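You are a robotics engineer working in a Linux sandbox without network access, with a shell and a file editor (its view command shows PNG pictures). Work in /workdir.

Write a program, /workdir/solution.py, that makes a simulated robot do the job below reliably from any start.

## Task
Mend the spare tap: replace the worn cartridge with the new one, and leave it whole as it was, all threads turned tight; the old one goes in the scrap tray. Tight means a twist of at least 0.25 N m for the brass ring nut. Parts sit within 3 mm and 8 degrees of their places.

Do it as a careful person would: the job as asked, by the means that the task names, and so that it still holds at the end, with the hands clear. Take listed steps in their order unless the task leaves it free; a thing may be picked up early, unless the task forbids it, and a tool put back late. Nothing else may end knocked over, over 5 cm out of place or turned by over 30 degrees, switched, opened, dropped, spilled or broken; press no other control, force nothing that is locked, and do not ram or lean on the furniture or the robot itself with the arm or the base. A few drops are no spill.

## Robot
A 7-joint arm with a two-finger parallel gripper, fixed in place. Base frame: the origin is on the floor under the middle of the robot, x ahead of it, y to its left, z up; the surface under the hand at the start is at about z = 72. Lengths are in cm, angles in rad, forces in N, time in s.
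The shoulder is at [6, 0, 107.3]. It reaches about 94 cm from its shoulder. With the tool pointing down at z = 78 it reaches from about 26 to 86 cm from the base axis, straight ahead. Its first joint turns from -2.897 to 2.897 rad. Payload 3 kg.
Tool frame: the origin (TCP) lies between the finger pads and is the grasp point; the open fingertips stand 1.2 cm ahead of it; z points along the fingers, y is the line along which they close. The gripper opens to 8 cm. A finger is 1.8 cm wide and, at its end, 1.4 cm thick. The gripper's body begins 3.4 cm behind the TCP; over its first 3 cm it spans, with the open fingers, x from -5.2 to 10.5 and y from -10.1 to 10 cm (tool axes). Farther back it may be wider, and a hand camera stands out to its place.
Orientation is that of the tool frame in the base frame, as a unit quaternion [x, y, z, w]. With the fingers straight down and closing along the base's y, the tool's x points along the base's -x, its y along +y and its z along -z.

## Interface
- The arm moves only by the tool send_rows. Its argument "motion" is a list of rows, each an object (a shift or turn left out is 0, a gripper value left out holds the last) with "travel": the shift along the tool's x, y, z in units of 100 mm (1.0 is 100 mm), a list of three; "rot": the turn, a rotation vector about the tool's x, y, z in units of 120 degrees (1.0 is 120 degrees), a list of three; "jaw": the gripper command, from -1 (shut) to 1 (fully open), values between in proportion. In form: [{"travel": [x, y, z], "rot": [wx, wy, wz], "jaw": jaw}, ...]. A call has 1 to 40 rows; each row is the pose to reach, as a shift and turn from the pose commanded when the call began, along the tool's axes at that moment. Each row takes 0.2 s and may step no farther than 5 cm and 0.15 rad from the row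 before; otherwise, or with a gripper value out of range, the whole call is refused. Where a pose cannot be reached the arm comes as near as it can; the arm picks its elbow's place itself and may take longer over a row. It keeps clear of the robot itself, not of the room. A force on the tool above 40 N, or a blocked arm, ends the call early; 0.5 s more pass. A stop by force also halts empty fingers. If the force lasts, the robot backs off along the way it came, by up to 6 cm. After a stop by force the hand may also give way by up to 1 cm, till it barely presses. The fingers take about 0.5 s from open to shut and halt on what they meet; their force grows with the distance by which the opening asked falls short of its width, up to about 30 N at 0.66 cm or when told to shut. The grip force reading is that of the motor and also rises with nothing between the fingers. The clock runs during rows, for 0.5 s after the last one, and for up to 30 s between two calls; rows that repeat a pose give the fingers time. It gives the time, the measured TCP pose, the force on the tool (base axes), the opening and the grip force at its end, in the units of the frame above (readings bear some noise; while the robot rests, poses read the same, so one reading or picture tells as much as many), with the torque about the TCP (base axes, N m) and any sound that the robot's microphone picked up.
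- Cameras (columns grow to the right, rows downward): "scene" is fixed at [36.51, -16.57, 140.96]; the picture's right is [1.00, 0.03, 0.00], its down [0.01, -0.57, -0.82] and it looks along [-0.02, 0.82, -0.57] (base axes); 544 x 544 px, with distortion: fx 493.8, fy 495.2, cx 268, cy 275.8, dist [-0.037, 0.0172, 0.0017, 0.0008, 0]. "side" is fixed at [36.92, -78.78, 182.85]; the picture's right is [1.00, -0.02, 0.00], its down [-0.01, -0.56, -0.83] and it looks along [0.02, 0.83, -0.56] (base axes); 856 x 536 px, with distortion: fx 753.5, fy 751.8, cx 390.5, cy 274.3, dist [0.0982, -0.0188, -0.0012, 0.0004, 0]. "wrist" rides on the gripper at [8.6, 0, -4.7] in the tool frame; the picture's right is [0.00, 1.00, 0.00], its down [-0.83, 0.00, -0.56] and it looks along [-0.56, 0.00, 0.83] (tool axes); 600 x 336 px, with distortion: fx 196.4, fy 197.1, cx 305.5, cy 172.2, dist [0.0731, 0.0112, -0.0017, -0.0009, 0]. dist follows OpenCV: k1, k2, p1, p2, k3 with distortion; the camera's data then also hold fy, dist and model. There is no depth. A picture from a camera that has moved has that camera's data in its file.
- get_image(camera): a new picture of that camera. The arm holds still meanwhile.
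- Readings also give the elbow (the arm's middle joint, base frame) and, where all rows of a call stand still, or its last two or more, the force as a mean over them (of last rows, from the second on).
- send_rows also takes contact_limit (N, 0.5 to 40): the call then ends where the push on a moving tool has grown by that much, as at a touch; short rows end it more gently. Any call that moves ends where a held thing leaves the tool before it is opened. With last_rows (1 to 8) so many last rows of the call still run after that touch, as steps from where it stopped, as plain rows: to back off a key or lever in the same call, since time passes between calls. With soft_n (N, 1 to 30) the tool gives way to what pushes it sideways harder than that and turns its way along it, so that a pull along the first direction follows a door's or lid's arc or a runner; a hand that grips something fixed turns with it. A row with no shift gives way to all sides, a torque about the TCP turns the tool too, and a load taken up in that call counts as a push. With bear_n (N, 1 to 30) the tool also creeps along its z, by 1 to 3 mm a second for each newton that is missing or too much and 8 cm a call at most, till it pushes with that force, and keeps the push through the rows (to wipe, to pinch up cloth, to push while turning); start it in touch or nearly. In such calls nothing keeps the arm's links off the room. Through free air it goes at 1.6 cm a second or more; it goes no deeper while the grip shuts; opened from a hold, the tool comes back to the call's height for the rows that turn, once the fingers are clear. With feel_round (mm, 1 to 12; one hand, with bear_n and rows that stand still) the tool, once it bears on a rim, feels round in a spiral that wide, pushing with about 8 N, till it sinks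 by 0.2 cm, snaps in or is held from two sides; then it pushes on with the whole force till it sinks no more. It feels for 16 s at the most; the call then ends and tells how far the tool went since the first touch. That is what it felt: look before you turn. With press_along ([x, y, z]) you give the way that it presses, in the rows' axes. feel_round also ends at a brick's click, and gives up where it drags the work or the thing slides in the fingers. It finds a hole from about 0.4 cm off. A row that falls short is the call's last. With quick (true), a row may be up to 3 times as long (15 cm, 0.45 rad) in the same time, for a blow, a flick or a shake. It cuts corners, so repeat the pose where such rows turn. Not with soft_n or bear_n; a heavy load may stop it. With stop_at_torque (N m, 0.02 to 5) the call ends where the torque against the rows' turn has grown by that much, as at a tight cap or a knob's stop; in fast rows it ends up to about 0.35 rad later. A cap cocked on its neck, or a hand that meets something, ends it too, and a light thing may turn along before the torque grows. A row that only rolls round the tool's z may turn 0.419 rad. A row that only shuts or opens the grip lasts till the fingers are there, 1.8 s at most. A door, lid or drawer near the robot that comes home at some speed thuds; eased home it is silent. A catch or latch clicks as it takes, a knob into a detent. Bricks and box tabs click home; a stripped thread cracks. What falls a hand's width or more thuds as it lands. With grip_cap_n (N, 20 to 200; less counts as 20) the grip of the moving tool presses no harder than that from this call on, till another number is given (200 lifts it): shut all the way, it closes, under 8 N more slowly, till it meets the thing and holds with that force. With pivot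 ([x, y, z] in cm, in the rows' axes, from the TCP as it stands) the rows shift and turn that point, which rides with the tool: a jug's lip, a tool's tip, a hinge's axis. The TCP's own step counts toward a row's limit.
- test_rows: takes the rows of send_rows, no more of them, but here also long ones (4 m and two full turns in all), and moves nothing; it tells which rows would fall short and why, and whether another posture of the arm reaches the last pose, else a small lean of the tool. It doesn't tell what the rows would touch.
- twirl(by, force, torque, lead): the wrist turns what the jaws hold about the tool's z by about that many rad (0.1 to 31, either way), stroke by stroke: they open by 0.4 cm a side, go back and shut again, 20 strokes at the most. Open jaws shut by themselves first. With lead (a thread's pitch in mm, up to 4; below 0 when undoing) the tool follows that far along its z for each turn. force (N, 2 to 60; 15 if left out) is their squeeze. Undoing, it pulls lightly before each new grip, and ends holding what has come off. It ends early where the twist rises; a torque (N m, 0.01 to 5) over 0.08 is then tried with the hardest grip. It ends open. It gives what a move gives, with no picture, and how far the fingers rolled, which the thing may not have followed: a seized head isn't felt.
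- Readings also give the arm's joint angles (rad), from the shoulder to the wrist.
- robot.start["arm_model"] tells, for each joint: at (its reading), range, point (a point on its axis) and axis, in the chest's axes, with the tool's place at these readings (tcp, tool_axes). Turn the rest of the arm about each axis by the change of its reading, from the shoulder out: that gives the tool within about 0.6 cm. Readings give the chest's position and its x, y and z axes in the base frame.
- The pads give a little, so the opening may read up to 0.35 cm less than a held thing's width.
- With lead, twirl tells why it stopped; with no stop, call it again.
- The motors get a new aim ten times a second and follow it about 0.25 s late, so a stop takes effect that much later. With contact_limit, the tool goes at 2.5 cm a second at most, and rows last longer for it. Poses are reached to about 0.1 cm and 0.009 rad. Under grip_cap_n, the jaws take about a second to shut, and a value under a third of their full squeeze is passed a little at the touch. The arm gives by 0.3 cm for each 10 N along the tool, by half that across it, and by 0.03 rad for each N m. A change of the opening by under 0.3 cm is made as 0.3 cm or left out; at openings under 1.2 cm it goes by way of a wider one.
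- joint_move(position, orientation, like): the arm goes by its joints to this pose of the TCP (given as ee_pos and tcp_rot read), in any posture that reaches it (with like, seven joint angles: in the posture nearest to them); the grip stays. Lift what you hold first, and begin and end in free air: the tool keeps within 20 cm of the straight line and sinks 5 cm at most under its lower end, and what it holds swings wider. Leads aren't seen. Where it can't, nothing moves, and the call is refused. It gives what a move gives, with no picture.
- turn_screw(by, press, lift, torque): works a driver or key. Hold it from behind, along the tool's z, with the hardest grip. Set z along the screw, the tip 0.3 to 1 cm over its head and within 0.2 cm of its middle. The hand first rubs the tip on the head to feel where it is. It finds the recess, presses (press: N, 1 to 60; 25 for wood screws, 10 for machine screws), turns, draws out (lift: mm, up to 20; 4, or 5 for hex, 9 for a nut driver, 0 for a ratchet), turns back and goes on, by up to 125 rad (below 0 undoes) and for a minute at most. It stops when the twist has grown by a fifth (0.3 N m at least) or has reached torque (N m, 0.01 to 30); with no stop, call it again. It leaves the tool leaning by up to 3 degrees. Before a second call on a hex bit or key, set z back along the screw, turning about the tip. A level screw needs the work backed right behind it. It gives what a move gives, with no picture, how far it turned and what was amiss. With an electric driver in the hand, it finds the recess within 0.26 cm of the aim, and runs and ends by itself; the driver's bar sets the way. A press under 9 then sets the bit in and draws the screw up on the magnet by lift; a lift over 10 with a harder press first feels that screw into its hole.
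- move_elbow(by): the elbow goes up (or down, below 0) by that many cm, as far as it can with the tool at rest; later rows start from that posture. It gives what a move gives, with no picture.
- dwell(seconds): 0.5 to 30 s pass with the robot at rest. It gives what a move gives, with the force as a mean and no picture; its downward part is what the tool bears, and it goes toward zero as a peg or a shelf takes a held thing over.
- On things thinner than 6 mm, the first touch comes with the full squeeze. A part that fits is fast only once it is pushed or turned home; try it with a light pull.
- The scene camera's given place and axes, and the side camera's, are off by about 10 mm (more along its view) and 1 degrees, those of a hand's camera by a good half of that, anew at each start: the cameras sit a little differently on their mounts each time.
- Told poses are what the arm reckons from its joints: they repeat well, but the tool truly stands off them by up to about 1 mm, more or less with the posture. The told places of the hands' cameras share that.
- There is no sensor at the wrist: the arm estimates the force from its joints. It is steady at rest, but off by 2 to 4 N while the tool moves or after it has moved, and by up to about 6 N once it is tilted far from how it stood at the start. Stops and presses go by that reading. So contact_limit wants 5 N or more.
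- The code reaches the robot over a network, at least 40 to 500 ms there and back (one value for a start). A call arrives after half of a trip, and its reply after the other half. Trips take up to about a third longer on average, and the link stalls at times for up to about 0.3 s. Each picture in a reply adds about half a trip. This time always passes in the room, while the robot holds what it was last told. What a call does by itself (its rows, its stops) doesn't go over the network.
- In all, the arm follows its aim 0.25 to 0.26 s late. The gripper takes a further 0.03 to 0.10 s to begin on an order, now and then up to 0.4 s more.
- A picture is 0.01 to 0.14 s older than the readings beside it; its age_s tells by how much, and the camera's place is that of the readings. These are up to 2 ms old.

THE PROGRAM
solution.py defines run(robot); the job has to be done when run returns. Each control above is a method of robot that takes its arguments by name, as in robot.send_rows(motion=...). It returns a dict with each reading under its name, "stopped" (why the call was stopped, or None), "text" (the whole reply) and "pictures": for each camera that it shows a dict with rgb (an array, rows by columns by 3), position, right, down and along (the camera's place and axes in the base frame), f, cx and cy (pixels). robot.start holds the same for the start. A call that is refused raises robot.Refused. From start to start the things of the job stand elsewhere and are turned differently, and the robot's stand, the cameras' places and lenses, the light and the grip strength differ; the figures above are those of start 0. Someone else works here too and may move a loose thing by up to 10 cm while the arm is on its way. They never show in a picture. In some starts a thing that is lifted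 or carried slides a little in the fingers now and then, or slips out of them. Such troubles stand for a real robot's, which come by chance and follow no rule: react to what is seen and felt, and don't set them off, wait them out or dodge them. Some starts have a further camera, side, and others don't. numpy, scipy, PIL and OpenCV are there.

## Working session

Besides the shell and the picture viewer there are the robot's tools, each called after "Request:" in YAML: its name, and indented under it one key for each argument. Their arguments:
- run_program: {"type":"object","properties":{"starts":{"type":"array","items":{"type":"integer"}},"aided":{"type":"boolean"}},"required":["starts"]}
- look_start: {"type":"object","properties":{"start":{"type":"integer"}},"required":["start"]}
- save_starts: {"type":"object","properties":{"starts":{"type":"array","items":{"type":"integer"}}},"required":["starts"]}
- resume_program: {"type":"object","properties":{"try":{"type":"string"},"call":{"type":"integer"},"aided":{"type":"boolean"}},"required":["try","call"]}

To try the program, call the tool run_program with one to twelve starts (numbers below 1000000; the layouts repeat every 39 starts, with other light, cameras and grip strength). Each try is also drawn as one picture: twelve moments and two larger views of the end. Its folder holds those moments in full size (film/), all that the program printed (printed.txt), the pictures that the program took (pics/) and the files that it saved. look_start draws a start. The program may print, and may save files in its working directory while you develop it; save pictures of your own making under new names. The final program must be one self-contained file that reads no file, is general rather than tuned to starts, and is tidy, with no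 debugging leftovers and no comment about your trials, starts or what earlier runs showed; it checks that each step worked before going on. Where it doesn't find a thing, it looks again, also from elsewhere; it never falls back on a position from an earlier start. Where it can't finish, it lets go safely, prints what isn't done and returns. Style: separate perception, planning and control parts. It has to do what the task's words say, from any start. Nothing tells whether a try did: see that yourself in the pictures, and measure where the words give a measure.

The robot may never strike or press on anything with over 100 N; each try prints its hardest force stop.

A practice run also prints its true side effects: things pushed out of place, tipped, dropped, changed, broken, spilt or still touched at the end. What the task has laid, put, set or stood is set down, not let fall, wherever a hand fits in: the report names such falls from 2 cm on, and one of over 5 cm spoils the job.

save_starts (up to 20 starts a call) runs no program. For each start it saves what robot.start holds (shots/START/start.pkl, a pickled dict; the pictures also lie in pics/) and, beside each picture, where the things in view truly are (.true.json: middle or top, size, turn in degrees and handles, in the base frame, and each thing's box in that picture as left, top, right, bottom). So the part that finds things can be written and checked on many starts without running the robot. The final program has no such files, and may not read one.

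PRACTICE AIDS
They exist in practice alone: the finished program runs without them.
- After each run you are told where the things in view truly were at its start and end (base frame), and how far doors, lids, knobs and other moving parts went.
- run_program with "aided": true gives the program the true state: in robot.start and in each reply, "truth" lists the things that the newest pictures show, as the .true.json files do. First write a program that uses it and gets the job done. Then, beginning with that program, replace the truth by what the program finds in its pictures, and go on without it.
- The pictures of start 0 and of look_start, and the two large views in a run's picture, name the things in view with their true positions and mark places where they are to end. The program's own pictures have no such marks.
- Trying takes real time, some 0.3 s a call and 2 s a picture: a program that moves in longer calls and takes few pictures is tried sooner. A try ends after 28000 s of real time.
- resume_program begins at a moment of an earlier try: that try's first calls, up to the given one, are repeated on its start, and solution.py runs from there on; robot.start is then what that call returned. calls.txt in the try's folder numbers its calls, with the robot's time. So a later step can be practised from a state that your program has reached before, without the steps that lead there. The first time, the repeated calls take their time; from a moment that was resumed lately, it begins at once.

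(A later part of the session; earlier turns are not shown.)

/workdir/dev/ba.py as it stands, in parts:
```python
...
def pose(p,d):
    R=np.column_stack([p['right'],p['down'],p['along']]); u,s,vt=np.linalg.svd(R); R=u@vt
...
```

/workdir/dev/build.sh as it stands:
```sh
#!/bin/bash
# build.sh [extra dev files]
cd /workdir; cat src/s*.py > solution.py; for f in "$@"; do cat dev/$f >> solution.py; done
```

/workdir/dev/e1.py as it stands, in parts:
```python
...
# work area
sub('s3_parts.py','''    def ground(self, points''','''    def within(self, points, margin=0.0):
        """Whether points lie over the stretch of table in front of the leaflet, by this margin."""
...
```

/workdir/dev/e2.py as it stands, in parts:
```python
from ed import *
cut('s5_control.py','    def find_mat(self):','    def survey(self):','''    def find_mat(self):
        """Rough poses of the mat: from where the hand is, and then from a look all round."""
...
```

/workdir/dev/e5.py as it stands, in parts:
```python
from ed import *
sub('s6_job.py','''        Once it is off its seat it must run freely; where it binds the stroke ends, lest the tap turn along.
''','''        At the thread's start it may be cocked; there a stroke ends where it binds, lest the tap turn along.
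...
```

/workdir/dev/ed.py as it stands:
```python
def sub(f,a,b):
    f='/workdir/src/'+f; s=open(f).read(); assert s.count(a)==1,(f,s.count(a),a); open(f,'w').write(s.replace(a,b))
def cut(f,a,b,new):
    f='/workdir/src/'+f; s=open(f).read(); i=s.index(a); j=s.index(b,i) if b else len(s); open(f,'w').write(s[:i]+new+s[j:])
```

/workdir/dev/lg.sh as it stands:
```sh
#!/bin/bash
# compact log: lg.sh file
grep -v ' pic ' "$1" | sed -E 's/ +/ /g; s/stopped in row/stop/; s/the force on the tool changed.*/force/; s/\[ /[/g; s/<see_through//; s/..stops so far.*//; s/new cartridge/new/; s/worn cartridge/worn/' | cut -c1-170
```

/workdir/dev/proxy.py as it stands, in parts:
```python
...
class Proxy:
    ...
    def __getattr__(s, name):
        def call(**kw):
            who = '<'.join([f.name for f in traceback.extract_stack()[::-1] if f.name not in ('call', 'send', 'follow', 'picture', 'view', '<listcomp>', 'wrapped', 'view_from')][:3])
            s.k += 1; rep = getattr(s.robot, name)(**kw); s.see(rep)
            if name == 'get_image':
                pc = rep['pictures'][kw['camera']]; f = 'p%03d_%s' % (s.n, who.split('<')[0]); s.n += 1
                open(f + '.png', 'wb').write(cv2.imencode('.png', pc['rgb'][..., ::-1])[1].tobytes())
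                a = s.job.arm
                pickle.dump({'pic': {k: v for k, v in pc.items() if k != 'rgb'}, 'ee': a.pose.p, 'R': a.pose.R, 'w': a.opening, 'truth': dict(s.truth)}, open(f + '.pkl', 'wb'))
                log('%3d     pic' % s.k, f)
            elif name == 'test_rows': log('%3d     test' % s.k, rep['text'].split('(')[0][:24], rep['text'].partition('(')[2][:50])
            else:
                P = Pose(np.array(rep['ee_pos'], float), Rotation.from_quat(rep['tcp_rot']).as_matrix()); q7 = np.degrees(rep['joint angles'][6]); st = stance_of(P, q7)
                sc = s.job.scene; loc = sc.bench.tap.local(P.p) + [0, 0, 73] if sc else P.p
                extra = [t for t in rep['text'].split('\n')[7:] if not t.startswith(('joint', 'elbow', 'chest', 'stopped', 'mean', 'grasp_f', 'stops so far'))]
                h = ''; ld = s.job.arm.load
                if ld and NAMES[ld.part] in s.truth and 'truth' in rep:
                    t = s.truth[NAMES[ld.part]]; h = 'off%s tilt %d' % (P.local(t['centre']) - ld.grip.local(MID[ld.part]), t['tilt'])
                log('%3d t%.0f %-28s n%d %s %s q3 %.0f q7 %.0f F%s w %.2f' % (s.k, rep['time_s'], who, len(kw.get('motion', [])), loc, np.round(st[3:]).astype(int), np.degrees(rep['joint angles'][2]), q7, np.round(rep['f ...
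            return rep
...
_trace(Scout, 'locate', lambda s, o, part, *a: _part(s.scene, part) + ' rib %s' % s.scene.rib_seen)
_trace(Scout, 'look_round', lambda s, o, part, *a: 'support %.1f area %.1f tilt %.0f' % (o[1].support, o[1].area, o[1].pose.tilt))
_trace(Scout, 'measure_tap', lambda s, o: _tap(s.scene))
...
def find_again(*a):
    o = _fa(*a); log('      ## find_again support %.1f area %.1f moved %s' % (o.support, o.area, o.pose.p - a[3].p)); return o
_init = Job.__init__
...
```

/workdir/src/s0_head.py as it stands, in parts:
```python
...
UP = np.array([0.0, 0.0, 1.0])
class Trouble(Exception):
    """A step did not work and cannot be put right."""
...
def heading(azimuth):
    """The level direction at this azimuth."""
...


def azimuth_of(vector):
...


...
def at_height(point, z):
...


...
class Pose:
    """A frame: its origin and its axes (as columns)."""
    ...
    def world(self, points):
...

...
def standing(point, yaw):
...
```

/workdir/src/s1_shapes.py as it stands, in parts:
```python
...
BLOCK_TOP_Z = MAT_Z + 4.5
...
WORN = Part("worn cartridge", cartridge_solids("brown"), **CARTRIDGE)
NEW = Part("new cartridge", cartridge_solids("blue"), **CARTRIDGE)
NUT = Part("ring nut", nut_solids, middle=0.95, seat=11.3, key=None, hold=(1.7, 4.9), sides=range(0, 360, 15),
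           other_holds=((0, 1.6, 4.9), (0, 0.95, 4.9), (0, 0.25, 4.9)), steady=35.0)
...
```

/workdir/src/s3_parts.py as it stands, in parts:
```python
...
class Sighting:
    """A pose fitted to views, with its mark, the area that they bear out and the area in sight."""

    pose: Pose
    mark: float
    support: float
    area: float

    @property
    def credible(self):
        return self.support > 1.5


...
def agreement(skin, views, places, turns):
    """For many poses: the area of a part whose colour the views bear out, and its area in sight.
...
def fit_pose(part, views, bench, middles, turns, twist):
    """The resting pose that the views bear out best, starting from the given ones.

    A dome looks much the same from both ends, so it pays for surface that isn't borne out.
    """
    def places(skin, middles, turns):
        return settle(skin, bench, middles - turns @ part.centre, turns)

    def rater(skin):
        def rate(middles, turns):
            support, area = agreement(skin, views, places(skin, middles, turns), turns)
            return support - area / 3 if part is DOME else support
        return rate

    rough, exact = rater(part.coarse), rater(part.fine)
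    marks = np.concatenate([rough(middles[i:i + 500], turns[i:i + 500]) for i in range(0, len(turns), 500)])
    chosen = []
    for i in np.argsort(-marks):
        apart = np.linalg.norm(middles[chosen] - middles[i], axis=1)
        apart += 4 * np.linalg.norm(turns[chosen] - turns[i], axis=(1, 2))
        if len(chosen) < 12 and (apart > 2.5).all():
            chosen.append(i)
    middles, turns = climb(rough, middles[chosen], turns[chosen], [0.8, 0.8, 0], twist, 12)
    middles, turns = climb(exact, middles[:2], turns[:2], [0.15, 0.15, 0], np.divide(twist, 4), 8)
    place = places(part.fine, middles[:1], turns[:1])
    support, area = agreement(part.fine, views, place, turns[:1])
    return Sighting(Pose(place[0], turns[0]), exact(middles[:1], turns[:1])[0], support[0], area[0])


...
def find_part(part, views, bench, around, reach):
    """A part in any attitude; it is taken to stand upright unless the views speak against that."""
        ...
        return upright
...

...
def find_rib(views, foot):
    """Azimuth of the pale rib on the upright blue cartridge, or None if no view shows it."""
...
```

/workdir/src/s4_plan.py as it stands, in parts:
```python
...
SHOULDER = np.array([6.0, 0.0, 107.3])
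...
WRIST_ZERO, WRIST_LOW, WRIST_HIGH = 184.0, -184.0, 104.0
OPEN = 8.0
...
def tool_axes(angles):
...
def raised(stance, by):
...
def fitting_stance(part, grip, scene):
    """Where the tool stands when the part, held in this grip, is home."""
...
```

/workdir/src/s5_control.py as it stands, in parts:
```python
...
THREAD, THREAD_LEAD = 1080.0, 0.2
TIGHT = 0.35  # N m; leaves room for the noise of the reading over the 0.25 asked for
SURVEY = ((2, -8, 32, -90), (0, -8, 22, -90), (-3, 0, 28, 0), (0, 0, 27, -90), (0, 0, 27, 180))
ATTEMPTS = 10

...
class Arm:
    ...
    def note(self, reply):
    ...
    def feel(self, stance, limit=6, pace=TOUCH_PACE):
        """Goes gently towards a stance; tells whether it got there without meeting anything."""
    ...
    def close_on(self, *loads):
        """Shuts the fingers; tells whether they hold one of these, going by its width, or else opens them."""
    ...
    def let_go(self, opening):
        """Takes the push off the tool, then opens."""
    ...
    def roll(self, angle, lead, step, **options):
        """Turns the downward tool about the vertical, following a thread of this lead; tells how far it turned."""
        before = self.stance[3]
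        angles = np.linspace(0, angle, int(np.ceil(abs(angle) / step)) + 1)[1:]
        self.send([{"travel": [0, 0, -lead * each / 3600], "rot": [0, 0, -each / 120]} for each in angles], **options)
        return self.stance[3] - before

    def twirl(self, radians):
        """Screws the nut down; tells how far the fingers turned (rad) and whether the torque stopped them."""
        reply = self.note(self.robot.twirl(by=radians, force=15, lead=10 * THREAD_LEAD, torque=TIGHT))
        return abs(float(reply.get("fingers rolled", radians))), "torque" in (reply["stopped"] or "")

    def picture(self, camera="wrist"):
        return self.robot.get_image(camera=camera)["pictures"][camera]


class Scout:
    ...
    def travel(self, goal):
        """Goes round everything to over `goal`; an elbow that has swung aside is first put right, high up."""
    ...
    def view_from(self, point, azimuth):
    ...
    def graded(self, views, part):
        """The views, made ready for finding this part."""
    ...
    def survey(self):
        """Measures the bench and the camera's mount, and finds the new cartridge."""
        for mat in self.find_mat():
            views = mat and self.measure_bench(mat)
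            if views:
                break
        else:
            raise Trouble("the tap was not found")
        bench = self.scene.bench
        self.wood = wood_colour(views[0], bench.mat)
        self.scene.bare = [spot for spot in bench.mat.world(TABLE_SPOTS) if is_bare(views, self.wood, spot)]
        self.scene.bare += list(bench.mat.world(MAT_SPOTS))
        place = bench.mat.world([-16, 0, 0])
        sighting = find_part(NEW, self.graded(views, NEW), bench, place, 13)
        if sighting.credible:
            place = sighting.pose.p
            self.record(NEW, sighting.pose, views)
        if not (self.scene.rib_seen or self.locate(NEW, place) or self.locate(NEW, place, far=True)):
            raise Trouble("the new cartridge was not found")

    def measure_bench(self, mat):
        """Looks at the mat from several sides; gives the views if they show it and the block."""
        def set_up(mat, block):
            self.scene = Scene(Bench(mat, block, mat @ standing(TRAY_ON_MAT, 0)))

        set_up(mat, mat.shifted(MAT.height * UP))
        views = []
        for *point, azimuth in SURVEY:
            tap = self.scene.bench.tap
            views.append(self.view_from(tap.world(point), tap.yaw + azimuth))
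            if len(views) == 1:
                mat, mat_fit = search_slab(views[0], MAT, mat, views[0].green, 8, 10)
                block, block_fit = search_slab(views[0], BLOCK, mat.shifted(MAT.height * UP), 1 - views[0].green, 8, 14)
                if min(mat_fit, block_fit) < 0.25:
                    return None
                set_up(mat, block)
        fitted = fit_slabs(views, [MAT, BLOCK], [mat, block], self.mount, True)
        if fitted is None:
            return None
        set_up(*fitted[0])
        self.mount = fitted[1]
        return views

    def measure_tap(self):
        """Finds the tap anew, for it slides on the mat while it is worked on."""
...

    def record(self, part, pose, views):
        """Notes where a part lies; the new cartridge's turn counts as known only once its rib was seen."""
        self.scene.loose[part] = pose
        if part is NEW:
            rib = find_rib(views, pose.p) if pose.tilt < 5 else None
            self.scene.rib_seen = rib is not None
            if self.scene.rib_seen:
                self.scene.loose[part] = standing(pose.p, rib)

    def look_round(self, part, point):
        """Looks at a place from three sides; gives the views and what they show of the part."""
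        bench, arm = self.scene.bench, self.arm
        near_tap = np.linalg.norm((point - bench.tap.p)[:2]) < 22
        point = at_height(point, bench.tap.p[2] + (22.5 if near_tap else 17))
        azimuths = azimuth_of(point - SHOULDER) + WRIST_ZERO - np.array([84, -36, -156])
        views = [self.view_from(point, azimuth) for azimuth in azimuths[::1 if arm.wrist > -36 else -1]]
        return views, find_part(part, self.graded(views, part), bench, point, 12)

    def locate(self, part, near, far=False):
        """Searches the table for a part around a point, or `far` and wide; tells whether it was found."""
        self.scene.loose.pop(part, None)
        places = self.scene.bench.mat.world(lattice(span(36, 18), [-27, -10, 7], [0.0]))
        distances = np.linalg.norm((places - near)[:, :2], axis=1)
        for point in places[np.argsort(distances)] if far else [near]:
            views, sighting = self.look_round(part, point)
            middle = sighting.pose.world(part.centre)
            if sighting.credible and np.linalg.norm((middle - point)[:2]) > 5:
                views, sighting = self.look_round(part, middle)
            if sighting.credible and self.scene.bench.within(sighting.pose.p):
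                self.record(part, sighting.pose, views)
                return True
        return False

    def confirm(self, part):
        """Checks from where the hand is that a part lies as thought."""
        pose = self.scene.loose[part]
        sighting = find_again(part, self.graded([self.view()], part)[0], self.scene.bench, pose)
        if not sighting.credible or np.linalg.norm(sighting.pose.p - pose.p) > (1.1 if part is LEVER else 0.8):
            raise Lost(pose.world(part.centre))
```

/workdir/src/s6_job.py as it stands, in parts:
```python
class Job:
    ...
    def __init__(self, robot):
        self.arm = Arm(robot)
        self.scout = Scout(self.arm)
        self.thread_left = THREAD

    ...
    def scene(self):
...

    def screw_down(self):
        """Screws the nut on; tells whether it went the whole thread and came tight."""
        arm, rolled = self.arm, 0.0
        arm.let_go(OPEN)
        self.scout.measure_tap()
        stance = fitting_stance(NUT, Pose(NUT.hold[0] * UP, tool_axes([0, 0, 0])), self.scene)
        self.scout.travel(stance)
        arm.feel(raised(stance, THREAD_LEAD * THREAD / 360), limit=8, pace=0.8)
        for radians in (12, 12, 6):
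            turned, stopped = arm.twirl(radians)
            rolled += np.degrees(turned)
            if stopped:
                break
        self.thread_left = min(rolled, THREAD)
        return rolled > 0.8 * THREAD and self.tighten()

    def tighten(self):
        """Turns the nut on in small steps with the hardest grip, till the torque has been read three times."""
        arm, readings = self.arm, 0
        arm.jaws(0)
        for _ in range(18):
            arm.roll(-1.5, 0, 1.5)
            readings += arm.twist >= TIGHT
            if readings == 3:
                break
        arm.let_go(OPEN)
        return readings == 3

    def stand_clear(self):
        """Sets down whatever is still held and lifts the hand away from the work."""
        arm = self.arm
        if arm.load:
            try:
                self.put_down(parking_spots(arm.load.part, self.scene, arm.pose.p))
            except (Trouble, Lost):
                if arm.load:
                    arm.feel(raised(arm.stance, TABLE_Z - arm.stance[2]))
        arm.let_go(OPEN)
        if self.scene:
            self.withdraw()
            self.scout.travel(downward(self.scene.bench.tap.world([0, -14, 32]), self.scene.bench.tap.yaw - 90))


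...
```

```bash
cd /workdir; show(){ dev/lg.sh runs/036_start$1/log.txt | grep -v 'travel<look_round\|measure_bench\|withdraw\|jaws<\|test every\|find_again\|tr<measure\|confirm ring\|look_round sup' | sed -E 's/cross<travel</tr</; s/ q3 -?[0-9]+//' | grep -v 'tr<measure\|pick<install\|pick<shift<set' ; }; show 70 | grep -A22 'DROP worn' | cut -c1-135 | head -30; show 67 | grep -A8 'DROP dome' | cut -c1-135 | head -20;  grep -ho 'q3 -*[0-9]*' runs/036*/log.txt | sort -k2 -n | sed -n '1p;$p'; grep -c straighten runs/036*/log.txt | tr '\n' ' '
```

```text
 !!!! DROP worn row 3 of 17
 79 t189 tr<scrap n8 [0.5 -1.78 94.38] [226 0 0] q7 22 F[0 0 0] w 1.83 off[-3.65 0.54 3.89] tilt 64 
 80 t190 tr<scrap n3 [0.5 -1.78 94.38] [226 0 0] q7 22 F[0 0 0] w 0.00 off[-3.65 0.54 3.89] tilt 64 
 ## scrap LOST [39.79 65.88 94.38]
 ## locate worn not loose rib True 4.5s
 ## measure_tap tap [40.71 67.52 73. ] yaw -44.8 | err [0.02 0.01] 0.2 0.2s
 93 t220 tr<take_off n3 [-0.03 0.02 89.37] [225 0 0] q7 24 F[-1 -1 0] w 7.95 
 94 t222 feel<take_off<scrap n3 [-0.03 0.03 88.56] [225 0 0] q7 24 F[-1 0 0] w 7.95 
 96 t225 pull_free<take_off<scrap n5 [0.04 0.03 89.51] [225 0 0] q7 25 F[-1 -1 -2] w 3.21 off[-1.89 0.05 2.06] tilt 64 
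 97 t228 tr<scrap n13 [3.05 -10.47 79.89] [225 0 0] q7 28 F[0 -1 -1] w 3.21 off[-1.84 0.05 2.04] tilt 64 
 !!!! DROP worn row 9 of 16
 98 t232 tr<land n14 [13.67 -7.8 83.94] [251 0 0] q7 -6 F[-2 0 -1] w 4.20 off[-2.81 -1.92 10.19] tilt 90 
 99 t233 tr<land n3 [13.67 -7.8 83.94] [251 0 0] q7 -6 F[-2 0 -1] w 0.00 off[-2.81 -1.92 10.19] tilt 90 
 ## scrap LOST [44.91 52.35 83.94]
 ## locate worn at [13.22 -7.72 1.93] yaw -58 tilt 93 | err [0.12 -0.02 0.03] yaw 94 tilt 90 rib True 3.9s
111 t270 tr<nudge n7 [13.87 -10.52 81.35] [225 0 0] q7 20 F[-2 0 -1] w 7.95 
113 t273 nudge<shift<scrap n2 [13.89 -10.52 81.37] [225 0 0] q7 20 F[-2 0 -1] w 0.00 
114 t276 feel<nudge<shift n13 [13.86 -10.51 74.42] [225 0 0] q7 22 F[-2 2 0] w 0.00 
115 t279 feel<nudge<shift n10 [13.8 -6.99 74.44] [225 0 0] q7 20 F[-2 -1 -2] w 0.00 
 ## scrap LOST [49.06 56.23 74.82]
 ## locate worn at [13.23 -5.86 2.32] yaw -65 tilt 100 | err [0.02 0.06 -0.16] yaw 71 tilt 90 rib True 4.3s
128 t317 tr<stand_clear n6 [0.06 -14. 105.05] [225 0 0] q7 28 F[-2 0 1] w 7.99 
{'name': 'chrome lever', 'centre': [29.8, 50.7, 74.2], 'size': [12.5, 4.4, 4.3], 'yaw': -46.0, 'tilt': 0, 'foot_top_z': [72.0, 76.3]}
{'name': 'chrome dome', 'centre': [29.0, 64.2, 74.3], 'size': [5.5, 5.5, 2.6], 'yaw': -45.0, 'tilt': 0, 'foot_top_z': [73.0, 75.6]}
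{'name': 'brass ring nut', 'centre': [19.3, 61.3, 73.0], 'size': [4.9, 4.9, 1.9], 'yaw': -90.0, 'tilt': 0, 'foot_top_z': [72.0, 73.9]}
{'name': 'worn', 'centre': [48.4, 56.3, 74.8], 'size': [3.5, 3.7, 6.9], 'yaw': -46.0, 'tilt': 90, 'foot_top_z': [72.3, 77.3]}
{'name': 'new', 'centre': [30.3, 71.9, 76.5], 'size': [3.5, 3.7, 6.9], 'yaw': -178.0, 'tilt': 0, 'foot_top_z': [73.0, 79.9]}
{'name': 'spare tap', 'centre': [44.4, 63.8, 79.3], 'size': [23.5, 12.0, 12.6], 'yaw': -45.0, 'tilt': 0, 'foot_top_z': [73.0, 85.6]}
 !!!! DROP dome row 6 of 23
 70 t177 tr<land n11 [0.01 -5.76 93.35] [225 0 0] q7 9 F[-1 -1 1] w 6.43 off[33.47 -70.19 85.64] tilt 129 ['heard: thud, thud, thud, th
 71 t179 tr<land n3 [0. -5.77 93.35] [225 0 0] q7 9 F[-1 -1 1] w 0.00 off[44.31 -151.04 90.89] tilt 171 ['heard: thud']
 ## set_aside LOST [47.29 60.07 93.35]
 ## locate dome not loose rib True 4.3s
 ## measure_tap tap [51.34 64.16 73. ] yaw -44.9 | err [0.05 0.15] 0.1 0.2s
 82 t208 tr<take_off n3 [-0.03 -0.02 90.41] [225 0 0] q7 9 F[-1 -2 2] w 8.00 
 83 t210 feel<take_off<set_aside n7 [0.01 0.01 86. ] [225 0 0] q7 9 F[-1 -2 -1] w 8.00 
 ## set_aside LOST [51.34 64.16 86.05]
q3 -54
q3 108
runs/036_start60/log.txt:2 runs/036_start61/log.txt:0 runs/036_start62/log.txt:0 runs/036_start63/log.txt:0 runs/036_start64/log.txt:0 runs/036_start65/log.txt:0 runs/036_start66/log.txt:0 runs/036_start67/log.txt:1 runs/036_start68/log.txt:0 runs/036_start69/log.txt:0 runs/036_start70/log.txt:0 runs/036_start71/log.txt:0 
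```

```bash
cd /workdir/dev; cat > e6.py <<'E'
from ed import *
import re
s=open('/workdir/src/s6_job.py').read().replace('thread_left','engaged'); open('/workdir/src/s6_job.py','w').write(s)
cut('s6_job.py','    def screw_down(self):','    def stand_clear','''    def screw_down(self):
        """Runs the nut down most of its thread, then tightens it; tells whether both worked."""
        arm, load = self.arm, replace(self.arm.load, grip=Pose(NUT.hold[0] * UP, tool_axes([0, 0, 0])))
        arm.let_go(OPEN)
        self.scout.measure_tap()
        stance = fitting_stance(NUT, load.grip, self.scene)
        self.scout.travel(stance)
        arm.feel(raised(stance, THREAD_LEAD * THREAD / 360), limit=8, pace=0.8)
        self.engaged = 0.0
        for _ in range(3):
            self.engaged += arm.twirl(THREAD - 60 - self.engaged)
            if self.engaged > THREAD - 180:
                return self.tighten(load)
        return False

    def tighten(self, load):
        """Turns the nut slowly onto its seat, and on in small steps till the torque has been read three times."""
        arm = self.arm
        for _ in range(6):
            arm.roll(arm.wrist + 60, 0, 22)
            if not arm.close_on(load):
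                return False
            readings = 0
            if arm.roll(-120, THREAD_LEAD, 3, stop_at_torque=0.2) > -117 or arm.twist > 0.2:
                for _ in range(12):
                    arm.roll(-1.5, 0, 1.5)
                    readings += arm.twist >= TIGHT
                    if readings == 3:
                        break
            arm.let_go(OPEN)
            self.engaged = THREAD
            if readings == 3:
                return True
        return False

''')
cut('s5_control.py','    def twirl(self','    def picture','''    def twirl(self, angle):
        """Screws the nut down with a light grip, till it resists; tells how far the fingers turned."""
        reply = self.note(self.robot.twirl(by=float(np.radians(angle)), force=15, lead=10 * THREAD_LEAD))
        return abs(np.degrees(float(reply.get("fingers rolled", np.radians(angle)))))

''')
sub('s5_control.py','''        angles = np.linspace(0, angle, int(np.ceil(abs(angle) / step)) + 1)[1:]''','''        angles = np.linspace(0, angle, int(np.ceil(abs(angle) / step - 1e-6)) + 1)[1:] if abs(angle) > 0.1 else [0.0]''')
cut('s5_control.py','    def record(self','    def locate(self','''    def record(self, part, pose, views):
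        """Notes where a part lies; the new cartridge's turn counts as known only once its rib was seen."""
        self.scene.loose[part] = pose
        if part is NEW:
            rib = find_rib(views, pose.p) if pose.tilt < 5 else None
            if rib is None and pose.tilt < 5:
                rib = find_rib(views + self.views_round(pose.p, aside=13), pose.p)
            self.scene.rib_seen = rib is not None
            if self.scene.rib_seen:
                self.scene.loose[part] = standing(pose.p, rib)

    def views_round(self, point, aside=0):
        """Views of a place from three sides; with the hand `aside`, from farther out and between those."""
        tap = self.scene.bench.tap.p
        point = at_height(point, tap[2] + (22.5 if np.linalg.norm((point - tap)[:2]) < 22 else 17))
        azimuths = azimuth_of(point - SHOULDER) + WRIST_ZERO - np.array([84, -36, -156])
        return [self.view_from(point + aside * heading(azimuth + 95), azimuth)
                for azimuth in azimuths[::1 if self.arm.wrist > -36 else -1]]

    def look_round(self, part, point):
        """Looks at a place from three sides; gives the views and what they show of the part."""
        views = self.graded(self.views_round(point), part)
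        return views, find_part(part, views, self.scene.bench, point, 12)

''')
cut('s5_control.py','        place = bench.mat.world([-16, 0, 0])','    def measure_bench','''        place = bench.mat.world([-16, 0, 0])
        sighting = find_part(NEW, self.graded(views, NEW), bench, place, 13)
        if sighting.credible and find_rib(views, sighting.pose.p) is not None:
            self.record(NEW, sighting.pose, views)
        elif not self.locate(NEW, sighting.pose.p if sighting.credible else place) and not self.locate(NEW, place, far=True):
            raise Trouble("the new cartridge was not found")

''')
sub('s5_control.py','ATTEMPTS = 10','ATTEMPTS = 14')
# worn on the block
sub('s3_parts.py','''    """A pose fitted to views, with its mark, the area that they bear out and the area in sight."""

    pose: Pose
    mark: float
    support: float
    area: float

    @property
    def credible(self):
        return self.support > 1.5
''','''    """A part's pose as fitted to views, with its mark and the area of it that they bear out."""

    part: Part
    pose: Pose
    mark: float
    support: float

    @property
    def credible(self):
        return self.support > (0.3 if blends_in(self.part, self.pose) else 1.5)


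def blends_in(part, pose):
    """The worn cartridge has the colour of the block; on it, little but its stem stands out."""
    return part is WORN and pose.world(part.centre)[2] > BLOCK_TOP_Z
''')
sub('s3_parts.py','''    support, area = agreement(part.fine, views, place, turns[:1])
    return Sighting(Pose(place[0], turns[0]), exact(middles[:1], turns[:1])[0], support[0], area[0])''','''    support = agreement(part.fine, views, place, turns[:1])[0]
    return Sighting(part, Pose(place[0], turns[0]), exact(middles[:1], turns[:1])[0], support[0])''')
sub('s5_control.py','''        pose = self.scene.loose[part]
        sighting = find_again''','''        pose = self.scene.loose[part]
        if blends_in(part, pose):
            return
        sighting = find_again''')
E
python3 e6.py; sed -i "s/'support %.1f area %.1f tilt %.0f' % (o\[1\].support, o\[1\].area,/'support %.1f tilt %.0f' % (o[1].support,/; s/support %.1f area %.1f moved %s' % (o.support, o.area,/support %.1f moved %s' % (o.support,/; s/if 'tighten' in who else/if 'tighten' in who or 'unscrew' in who else/; s/'wrapped', 'view_from')/'wrapped', 'view_from', 'cross', 'views_round')/" proxy.py; grep -n 'area' proxy.py; cd ..; dev/build.sh proxy.py; grep -n 'aside\|look_round' src/s5_control.py | head -20
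```

```text
121:        """Goes round everything to over `goal`; an elbow that has swung aside is first put right, high up."""
235:                rib = find_rib(views + self.views_round(pose.p, aside=13), pose.p)
240:    def views_round(self, point, aside=0):
241:        """Views of a place from three sides; with the hand `aside`, from farther out and between those."""
245:        return [self.view_from(point + aside * heading(azimuth + 95), azimuth)
248:    def look_round(self, part, point):
259:            views, sighting = self.look_round(part, point)
262:                views, sighting = self.look_round(part, middle)
```

```bash
cd /workdir && cat dev/build.sh && wc -l src/*.py && cat src/s6_job.py
```

```text
#!/bin/bash
# build.sh [extra dev files]
cd /workdir; cat src/s*.py > solution.py; for f in "$@"; do cat dev/$f >> solution.py; done
   91 src/s0_head.py
  217 src/s1_shapes.py
  143 src/s2_see.py
  231 src/s3_parts.py
  349 src/s4_plan.py
  275 src/s5_control.py
  284 src/s6_job.py
 1590 total


class Job:
    """The steps of the repair."""

    def __init__(self, robot):
        self.arm = Arm(robot)
        self.scout = Scout(self.arm)
        self.engaged = THREAD

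    @property
    def scene(self):
        return self.scout.scene

    def see_through(self, step, part):
        """Repeats a step till it tells that it is done, finding the part again whenever it gets lost."""
        for _ in range(ATTEMPTS):
            try:
                if step(part):
                    return
            except Lost as lost:
                self.recover(part, lost)
        raise Trouble(f"the {part.name} would not go where it should")

    def recover(self, part, lost):
        """Looks for a part; one that isn't seen nearby is first taken to have fallen back onto the tap."""
        self.withdraw()
        if part in self.scene.stack:
            self.scene.stack.remove(part)
        if self.scout.locate(part, lost.near):
            return
        if not lost.not_on_tap:
            self.scene.stack.append(part)
        elif not self.scout.locate(part, lost.near, far=True):
            raise Trouble(f"the {part.name} could not be found")

    def withdraw(self):
        self.arm.follow([backed(self.arm.stance, 3), drawn_in(backed(self.arm.stance, APPROACH))], CARRY_PACE)
        if self.arm.opening < OPEN - 0.3:
            self.arm.jaws(OPEN)

    def ready(self, part):
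        """The way to take a part for fitting, if it stands ready for that."""
        if part in self.scene.loose and (part is not NEW or self.scene.rib_seen):
            return fitting_load(part, self.scene)
        return None

    def set_aside(self, part):
        """Gets a part off the tap and upright where it can be taken for fitting."""
        if part in self.scene.stack:
            self.take_off(part)
            self.put_down(parking_spots(part, self.scene, self.arm.pose.p))
        elif not self.ready(part):
            self.shift(part, parking_spots(part, self.scene, self.scene.loose[part].p), upright=True)
        return self.ready(part) is not None

    def scrap(self, part):
        """Gets a part into the tray; from the tap it goes round the spout, so that it is carried low."""
        self.scout.measure_tray()
        if part in self.scene.stack:
            self.take_off(part)
            self.scout.travel(np.r_[self.scene.bench.tap.world([3, -10.5, 7]), self.arm.stance[3:]])
            self.put_down(tray_spots(self.scene))
        elif not self.scene.in_tray(part):
            self.shift(part, tray_spots(self.scene), upright=False)
        return self.scene.in_tray(part)

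    def install(self, part):
        """Puts a part on the tap and makes it fast; one that won't go is set aside and measured anew."""
        arm, load = self.arm, self.ready(part)
        if load is None:
            self.set_aside(part)
            return False
        self.scout.measure_tap()
        self.pick(load)
        if not self.insert(part, fitting_stance(part, load.grip, self.scene)):
            self.pull_free()
            self.put_down(parking_spots(part, self.scene, arm.pose.p))
            raise Lost(self.scene.loose[part].p)
        self.scene.stack.append(part)
        fast = self.screw_down() if part is NUT else self.press_home(part)
        self.withdraw()
        return fast

    def take_off(self, part):
        arm, scene = self.arm, self.scene
        self.scout.measure_tap()
        holds = [part.hold] + [(height, width) for x, height, width in part.other_holds if x == 0]
        loads = [Load(part, Pose(height * UP, tool_axes([0, 0, 0])), width) for height, width in holds]
        stance = fitting_stance(part, loads[0].grip, scene)
        if part is NUT:
            stance[3] += wrist_angle(stance) - 95
        self.scout.travel(stance)
        arm.feel(stance, limit=8, pace=0.8)
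        if not arm.close_on(*loads):
            raise Lost(stance[:3], not_on_tap=True)
        if part is NUT:
            self.unscrew()
        else:
            self.pull_free()
        scene.stack.remove(part)

    def pull_free(self):
        """Lifts the held part a little and checks that the tap doesn't come along."""
        arm, low = self.arm, self.arm.stance
        arm.follow([raised(low, 0.9)], 0.3)
        if arm.force[2] < -8:
            arm.feel(low)
            arm.let_go(OPEN)
            raise Lost(low[:3])

    def unscrew(self):
        """Turns the held nut back, stroke by stroke, till a light pull lifts it.

        At the thread's start it may be cocked; there a stroke ends where it binds, lest the tap turn along.
        """
        arm, load = self.arm, self.arm.load
        for _ in range(12):
            low = arm.stance
            if self.engaged < -40:
                if arm.feel(raised(low, 0.8), pace=0.1):
                    return
                arm.follow([low], TOUCH_PACE)
            if arm.wrist < 0:
                arm.let_go(6.5)
                arm.roll(arm.wrist - 109, 0, 22)
                if not arm.close_on(load):
                    raise Lost(low[:3])
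            guard = {"stop_at_torque": 0.3} if self.engaged < 150 else {}
            self.engaged -= arm.roll(min(arm.wrist + 200, 290), THREAD_LEAD, 15, **guard)
        arm.let_go(OPEN)
        raise Trouble("the ring nut would not come off")

    def pick(self, load):
        """Takes up a loose part, looking again on the way down in case it has been moved."""
        arm, part = self.arm, load.part
        stance = stance_of(self.scene.loose[part] @ load.grip)
        self.scout.travel(backed(stance, APPROACH))
        if load.opening < OPEN:
            arm.jaws(load.opening)
        just_clear = 2.0 - load.grip.local(part.fine.points)[:, 2].min()
        for back in (APPROACH, min(just_clear, APPROACH - 1.5)):
            arm.follow([backed(stance, back)], CARRY_PACE)
            self.scout.confirm(part)
        arm.feel(stance, limit=8, pace=0.6)
        if np.linalg.norm(arm.pose.p - stance[:3]) > 0.5 or not arm.close_on(load):
            raise Lost(arm.pose.p)
        del self.scene.loose[part]

    def shift(self, part, spots, upright):
        """Moves a loose part to one of the spots, by the best way that the arm can follow."""
        arm, scene = self.arm, self.scene
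        relief, left_behind = Relief(scene), Relief(scene, part)
        for load, options in islice(shifts(part, scene, spots, upright), 25):
            pick = stance_of(scene.loose[part] @ load.grip)
            there = [*relief.route(arm.stance, backed(pick, APPROACH), OPEN, None), pick]
            for landing in options if arm.can_follow(there) else []:
                if arm.can_follow([*there, *left_behind.route(pick, landing.stance, load.width, load), landing.stance]):
                    self.pick(load)
                    self.land(landing)
                    return
        self.nudge(part)

    def nudge(self, part):
        """Pushes a part that is hemmed in towards open ground; it must be looked for afterwards."""
        arm, scene = self.arm, self.scene
        for first, last in nudges(part, scene):
            above = backed(first, APPROACH)
            if arm.can_follow([*Relief(scene).route(arm.stance, above, OPEN, None), first, last]):
                self.scout.travel(above)
                arm.jaws(0)
                arm.follow([above], CARRY_PACE)
                if arm.feel(first, limit=8, pace=0.6):
                    arm.feel(last, limit=10)
                raise Lost(scene.loose[part].world(part.centre) + (last - first)[:3])
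        raise Trouble(f"the {part.name} lies where the hand can't take it")

    def put_down(self, spots):
        """Sets the held part down at the first of the spots that will do, without tilting it."""
        arm, scene = self.arm, self.scene
        azimuths = sorted(scene.bench.mat.yaw + np.array([0, 180, -90, -45]), key=lambda a: abs(wrap(a - arm.stance[3])))
        options = list(landings(arm.load, stance_of(arm.load.grip)[4], azimuths, spots, scene, Relief(scene)))
        if not options:
            raise Trouble(f"there is no room to put the {arm.load.part.name} down")
        self.land(min(options, key=lambda landing: landing.drop))

    def land(self, landing):
        """Lowers the held part till it touches, lets it go and sees how it has come to rest."""
        arm, load = self.arm, self.arm.load
        self.scout.travel(landing.stance)
        arm.feel(raised(landing.stance, -1.2 if landing.drop < 0.1 else 0))
        arm.let_go(opening_for(load.width))
        if landing.pose.tilt > 2 or landing.drop > 0.3 or load.part is NEW:
            raise Lost(landing.pose.world(load.part.centre))
        self.scene.loose[load.part] = standing(landing.pose.p, landing.pose.yaw)
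        self.withdraw()
        self.scout.confirm(load.part)

    def insert(self, part, home):
        """Lowers the held part onto the tap, feeling for the way in; tells whether it went down."""
        arm = self.arm
        rest = raised(home, THREAD_LEAD * THREAD / 360) if part is NUT else home
        self.scout.travel(rest)
        arm.sounds.clear()
        arm.feel(raised(rest, -0.6))
        if arm.stance[2] > rest[2] + 0.4:
            arm.send([{}] * 3, bear_n=8, feel_round=4)
        return arm.stance[2] < rest[2] + (0.4 if part is NUT else 0.8)

    def press_home(self, part):
        """Pushes a part onto its seat and lets go; the dome and the lever must be heard to snap in."""
        arm = self.arm
        arm.send([{}] * 10, bear_n=16, soft_n=3)
        if part is not NEW and not arm.heard("snap"):
            arm.send([{}] * 10, bear_n=30, soft_n=3)
        arm.let_go(opening_for(arm.load.width))
        return part is NEW or arm.heard("snap")

    def screw_down(self):
        """Runs the nut down most of its thread, then tightens it; tells whether both worked."""
        arm, load = self.arm, replace(self.arm.load, grip=Pose(NUT.hold[0] * UP, tool_axes([0, 0, 0])))
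        arm.let_go(OPEN)
        self.scout.measure_tap()
        stance = fitting_stance(NUT, load.grip, self.scene)
        self.scout.travel(stance)
        arm.feel(raised(stance, THREAD_LEAD * THREAD / 360), limit=8, pace=0.8)
        self.engaged = 0.0
        for _ in range(3):
            self.engaged += arm.twirl(THREAD - 60 - self.engaged)
            if self.engaged > THREAD - 180:
                return self.tighten(load)
        return False

    def tighten(self, load):
        """Turns the nut slowly onto its seat, and on in small steps till the torque has been read three times."""
        arm = self.arm
        for _ in range(6):
            arm.roll(arm.wrist + 60, 0, 22)
            if not arm.close_on(load):
                return False
            readings = 0
            if arm.roll(-120, THREAD_LEAD, 3, stop_at_torque=0.2) > -117 or arm.twist > 0.2:
                for _ in range(12):
                    arm.roll(-1.5, 0, 1.5)
                    readings += arm.twist >= TIGHT
                    if readings == 3:
                        break
            arm.let_go(OPEN)
            self.engaged = THREAD
            if readings == 3:
                return True
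        return False

    def stand_clear(self):
        """Sets down whatever is still held and lifts the hand away from the work."""
        arm = self.arm
        if arm.load:
            try:
                self.put_down(parking_spots(arm.load.part, self.scene, arm.pose.p))
            except (Trouble, Lost):
                if arm.load:
                    arm.feel(raised(arm.stance, TABLE_Z - arm.stance[2]))
        arm.let_go(OPEN)
        if self.scene:
            self.withdraw()
            self.scout.travel(downward(self.scene.bench.tap.world([0, -14, 32]), self.scene.bench.tap.yaw - 90))


def run(robot):
    job = Job(robot)
    steps = [(f"take off the {part.name}", job.set_aside, part) for part in (LEVER, DOME, NUT)]
    steps += [("put the worn cartridge in the scrap tray", job.scrap, WORN)]
    steps += [(f"fit the {part.name}", job.install, part) for part in (NEW, NUT, DOME, LEVER)]
    try:
        job.scout.survey()
        while steps:
            job.see_through(*steps[0][1:])
            print("Done:", steps.pop(0)[0])
    except (Trouble, robot.Refused) as trouble:
        print(f"Stopped: {trouble}. Not done:", "; ".join(step[0] for step in steps))
    try:
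        job.stand_clear()
    except (Trouble, Lost, robot.Refused) as trouble:
        print(f"The hand could not be taken clear: {trouble}")
```

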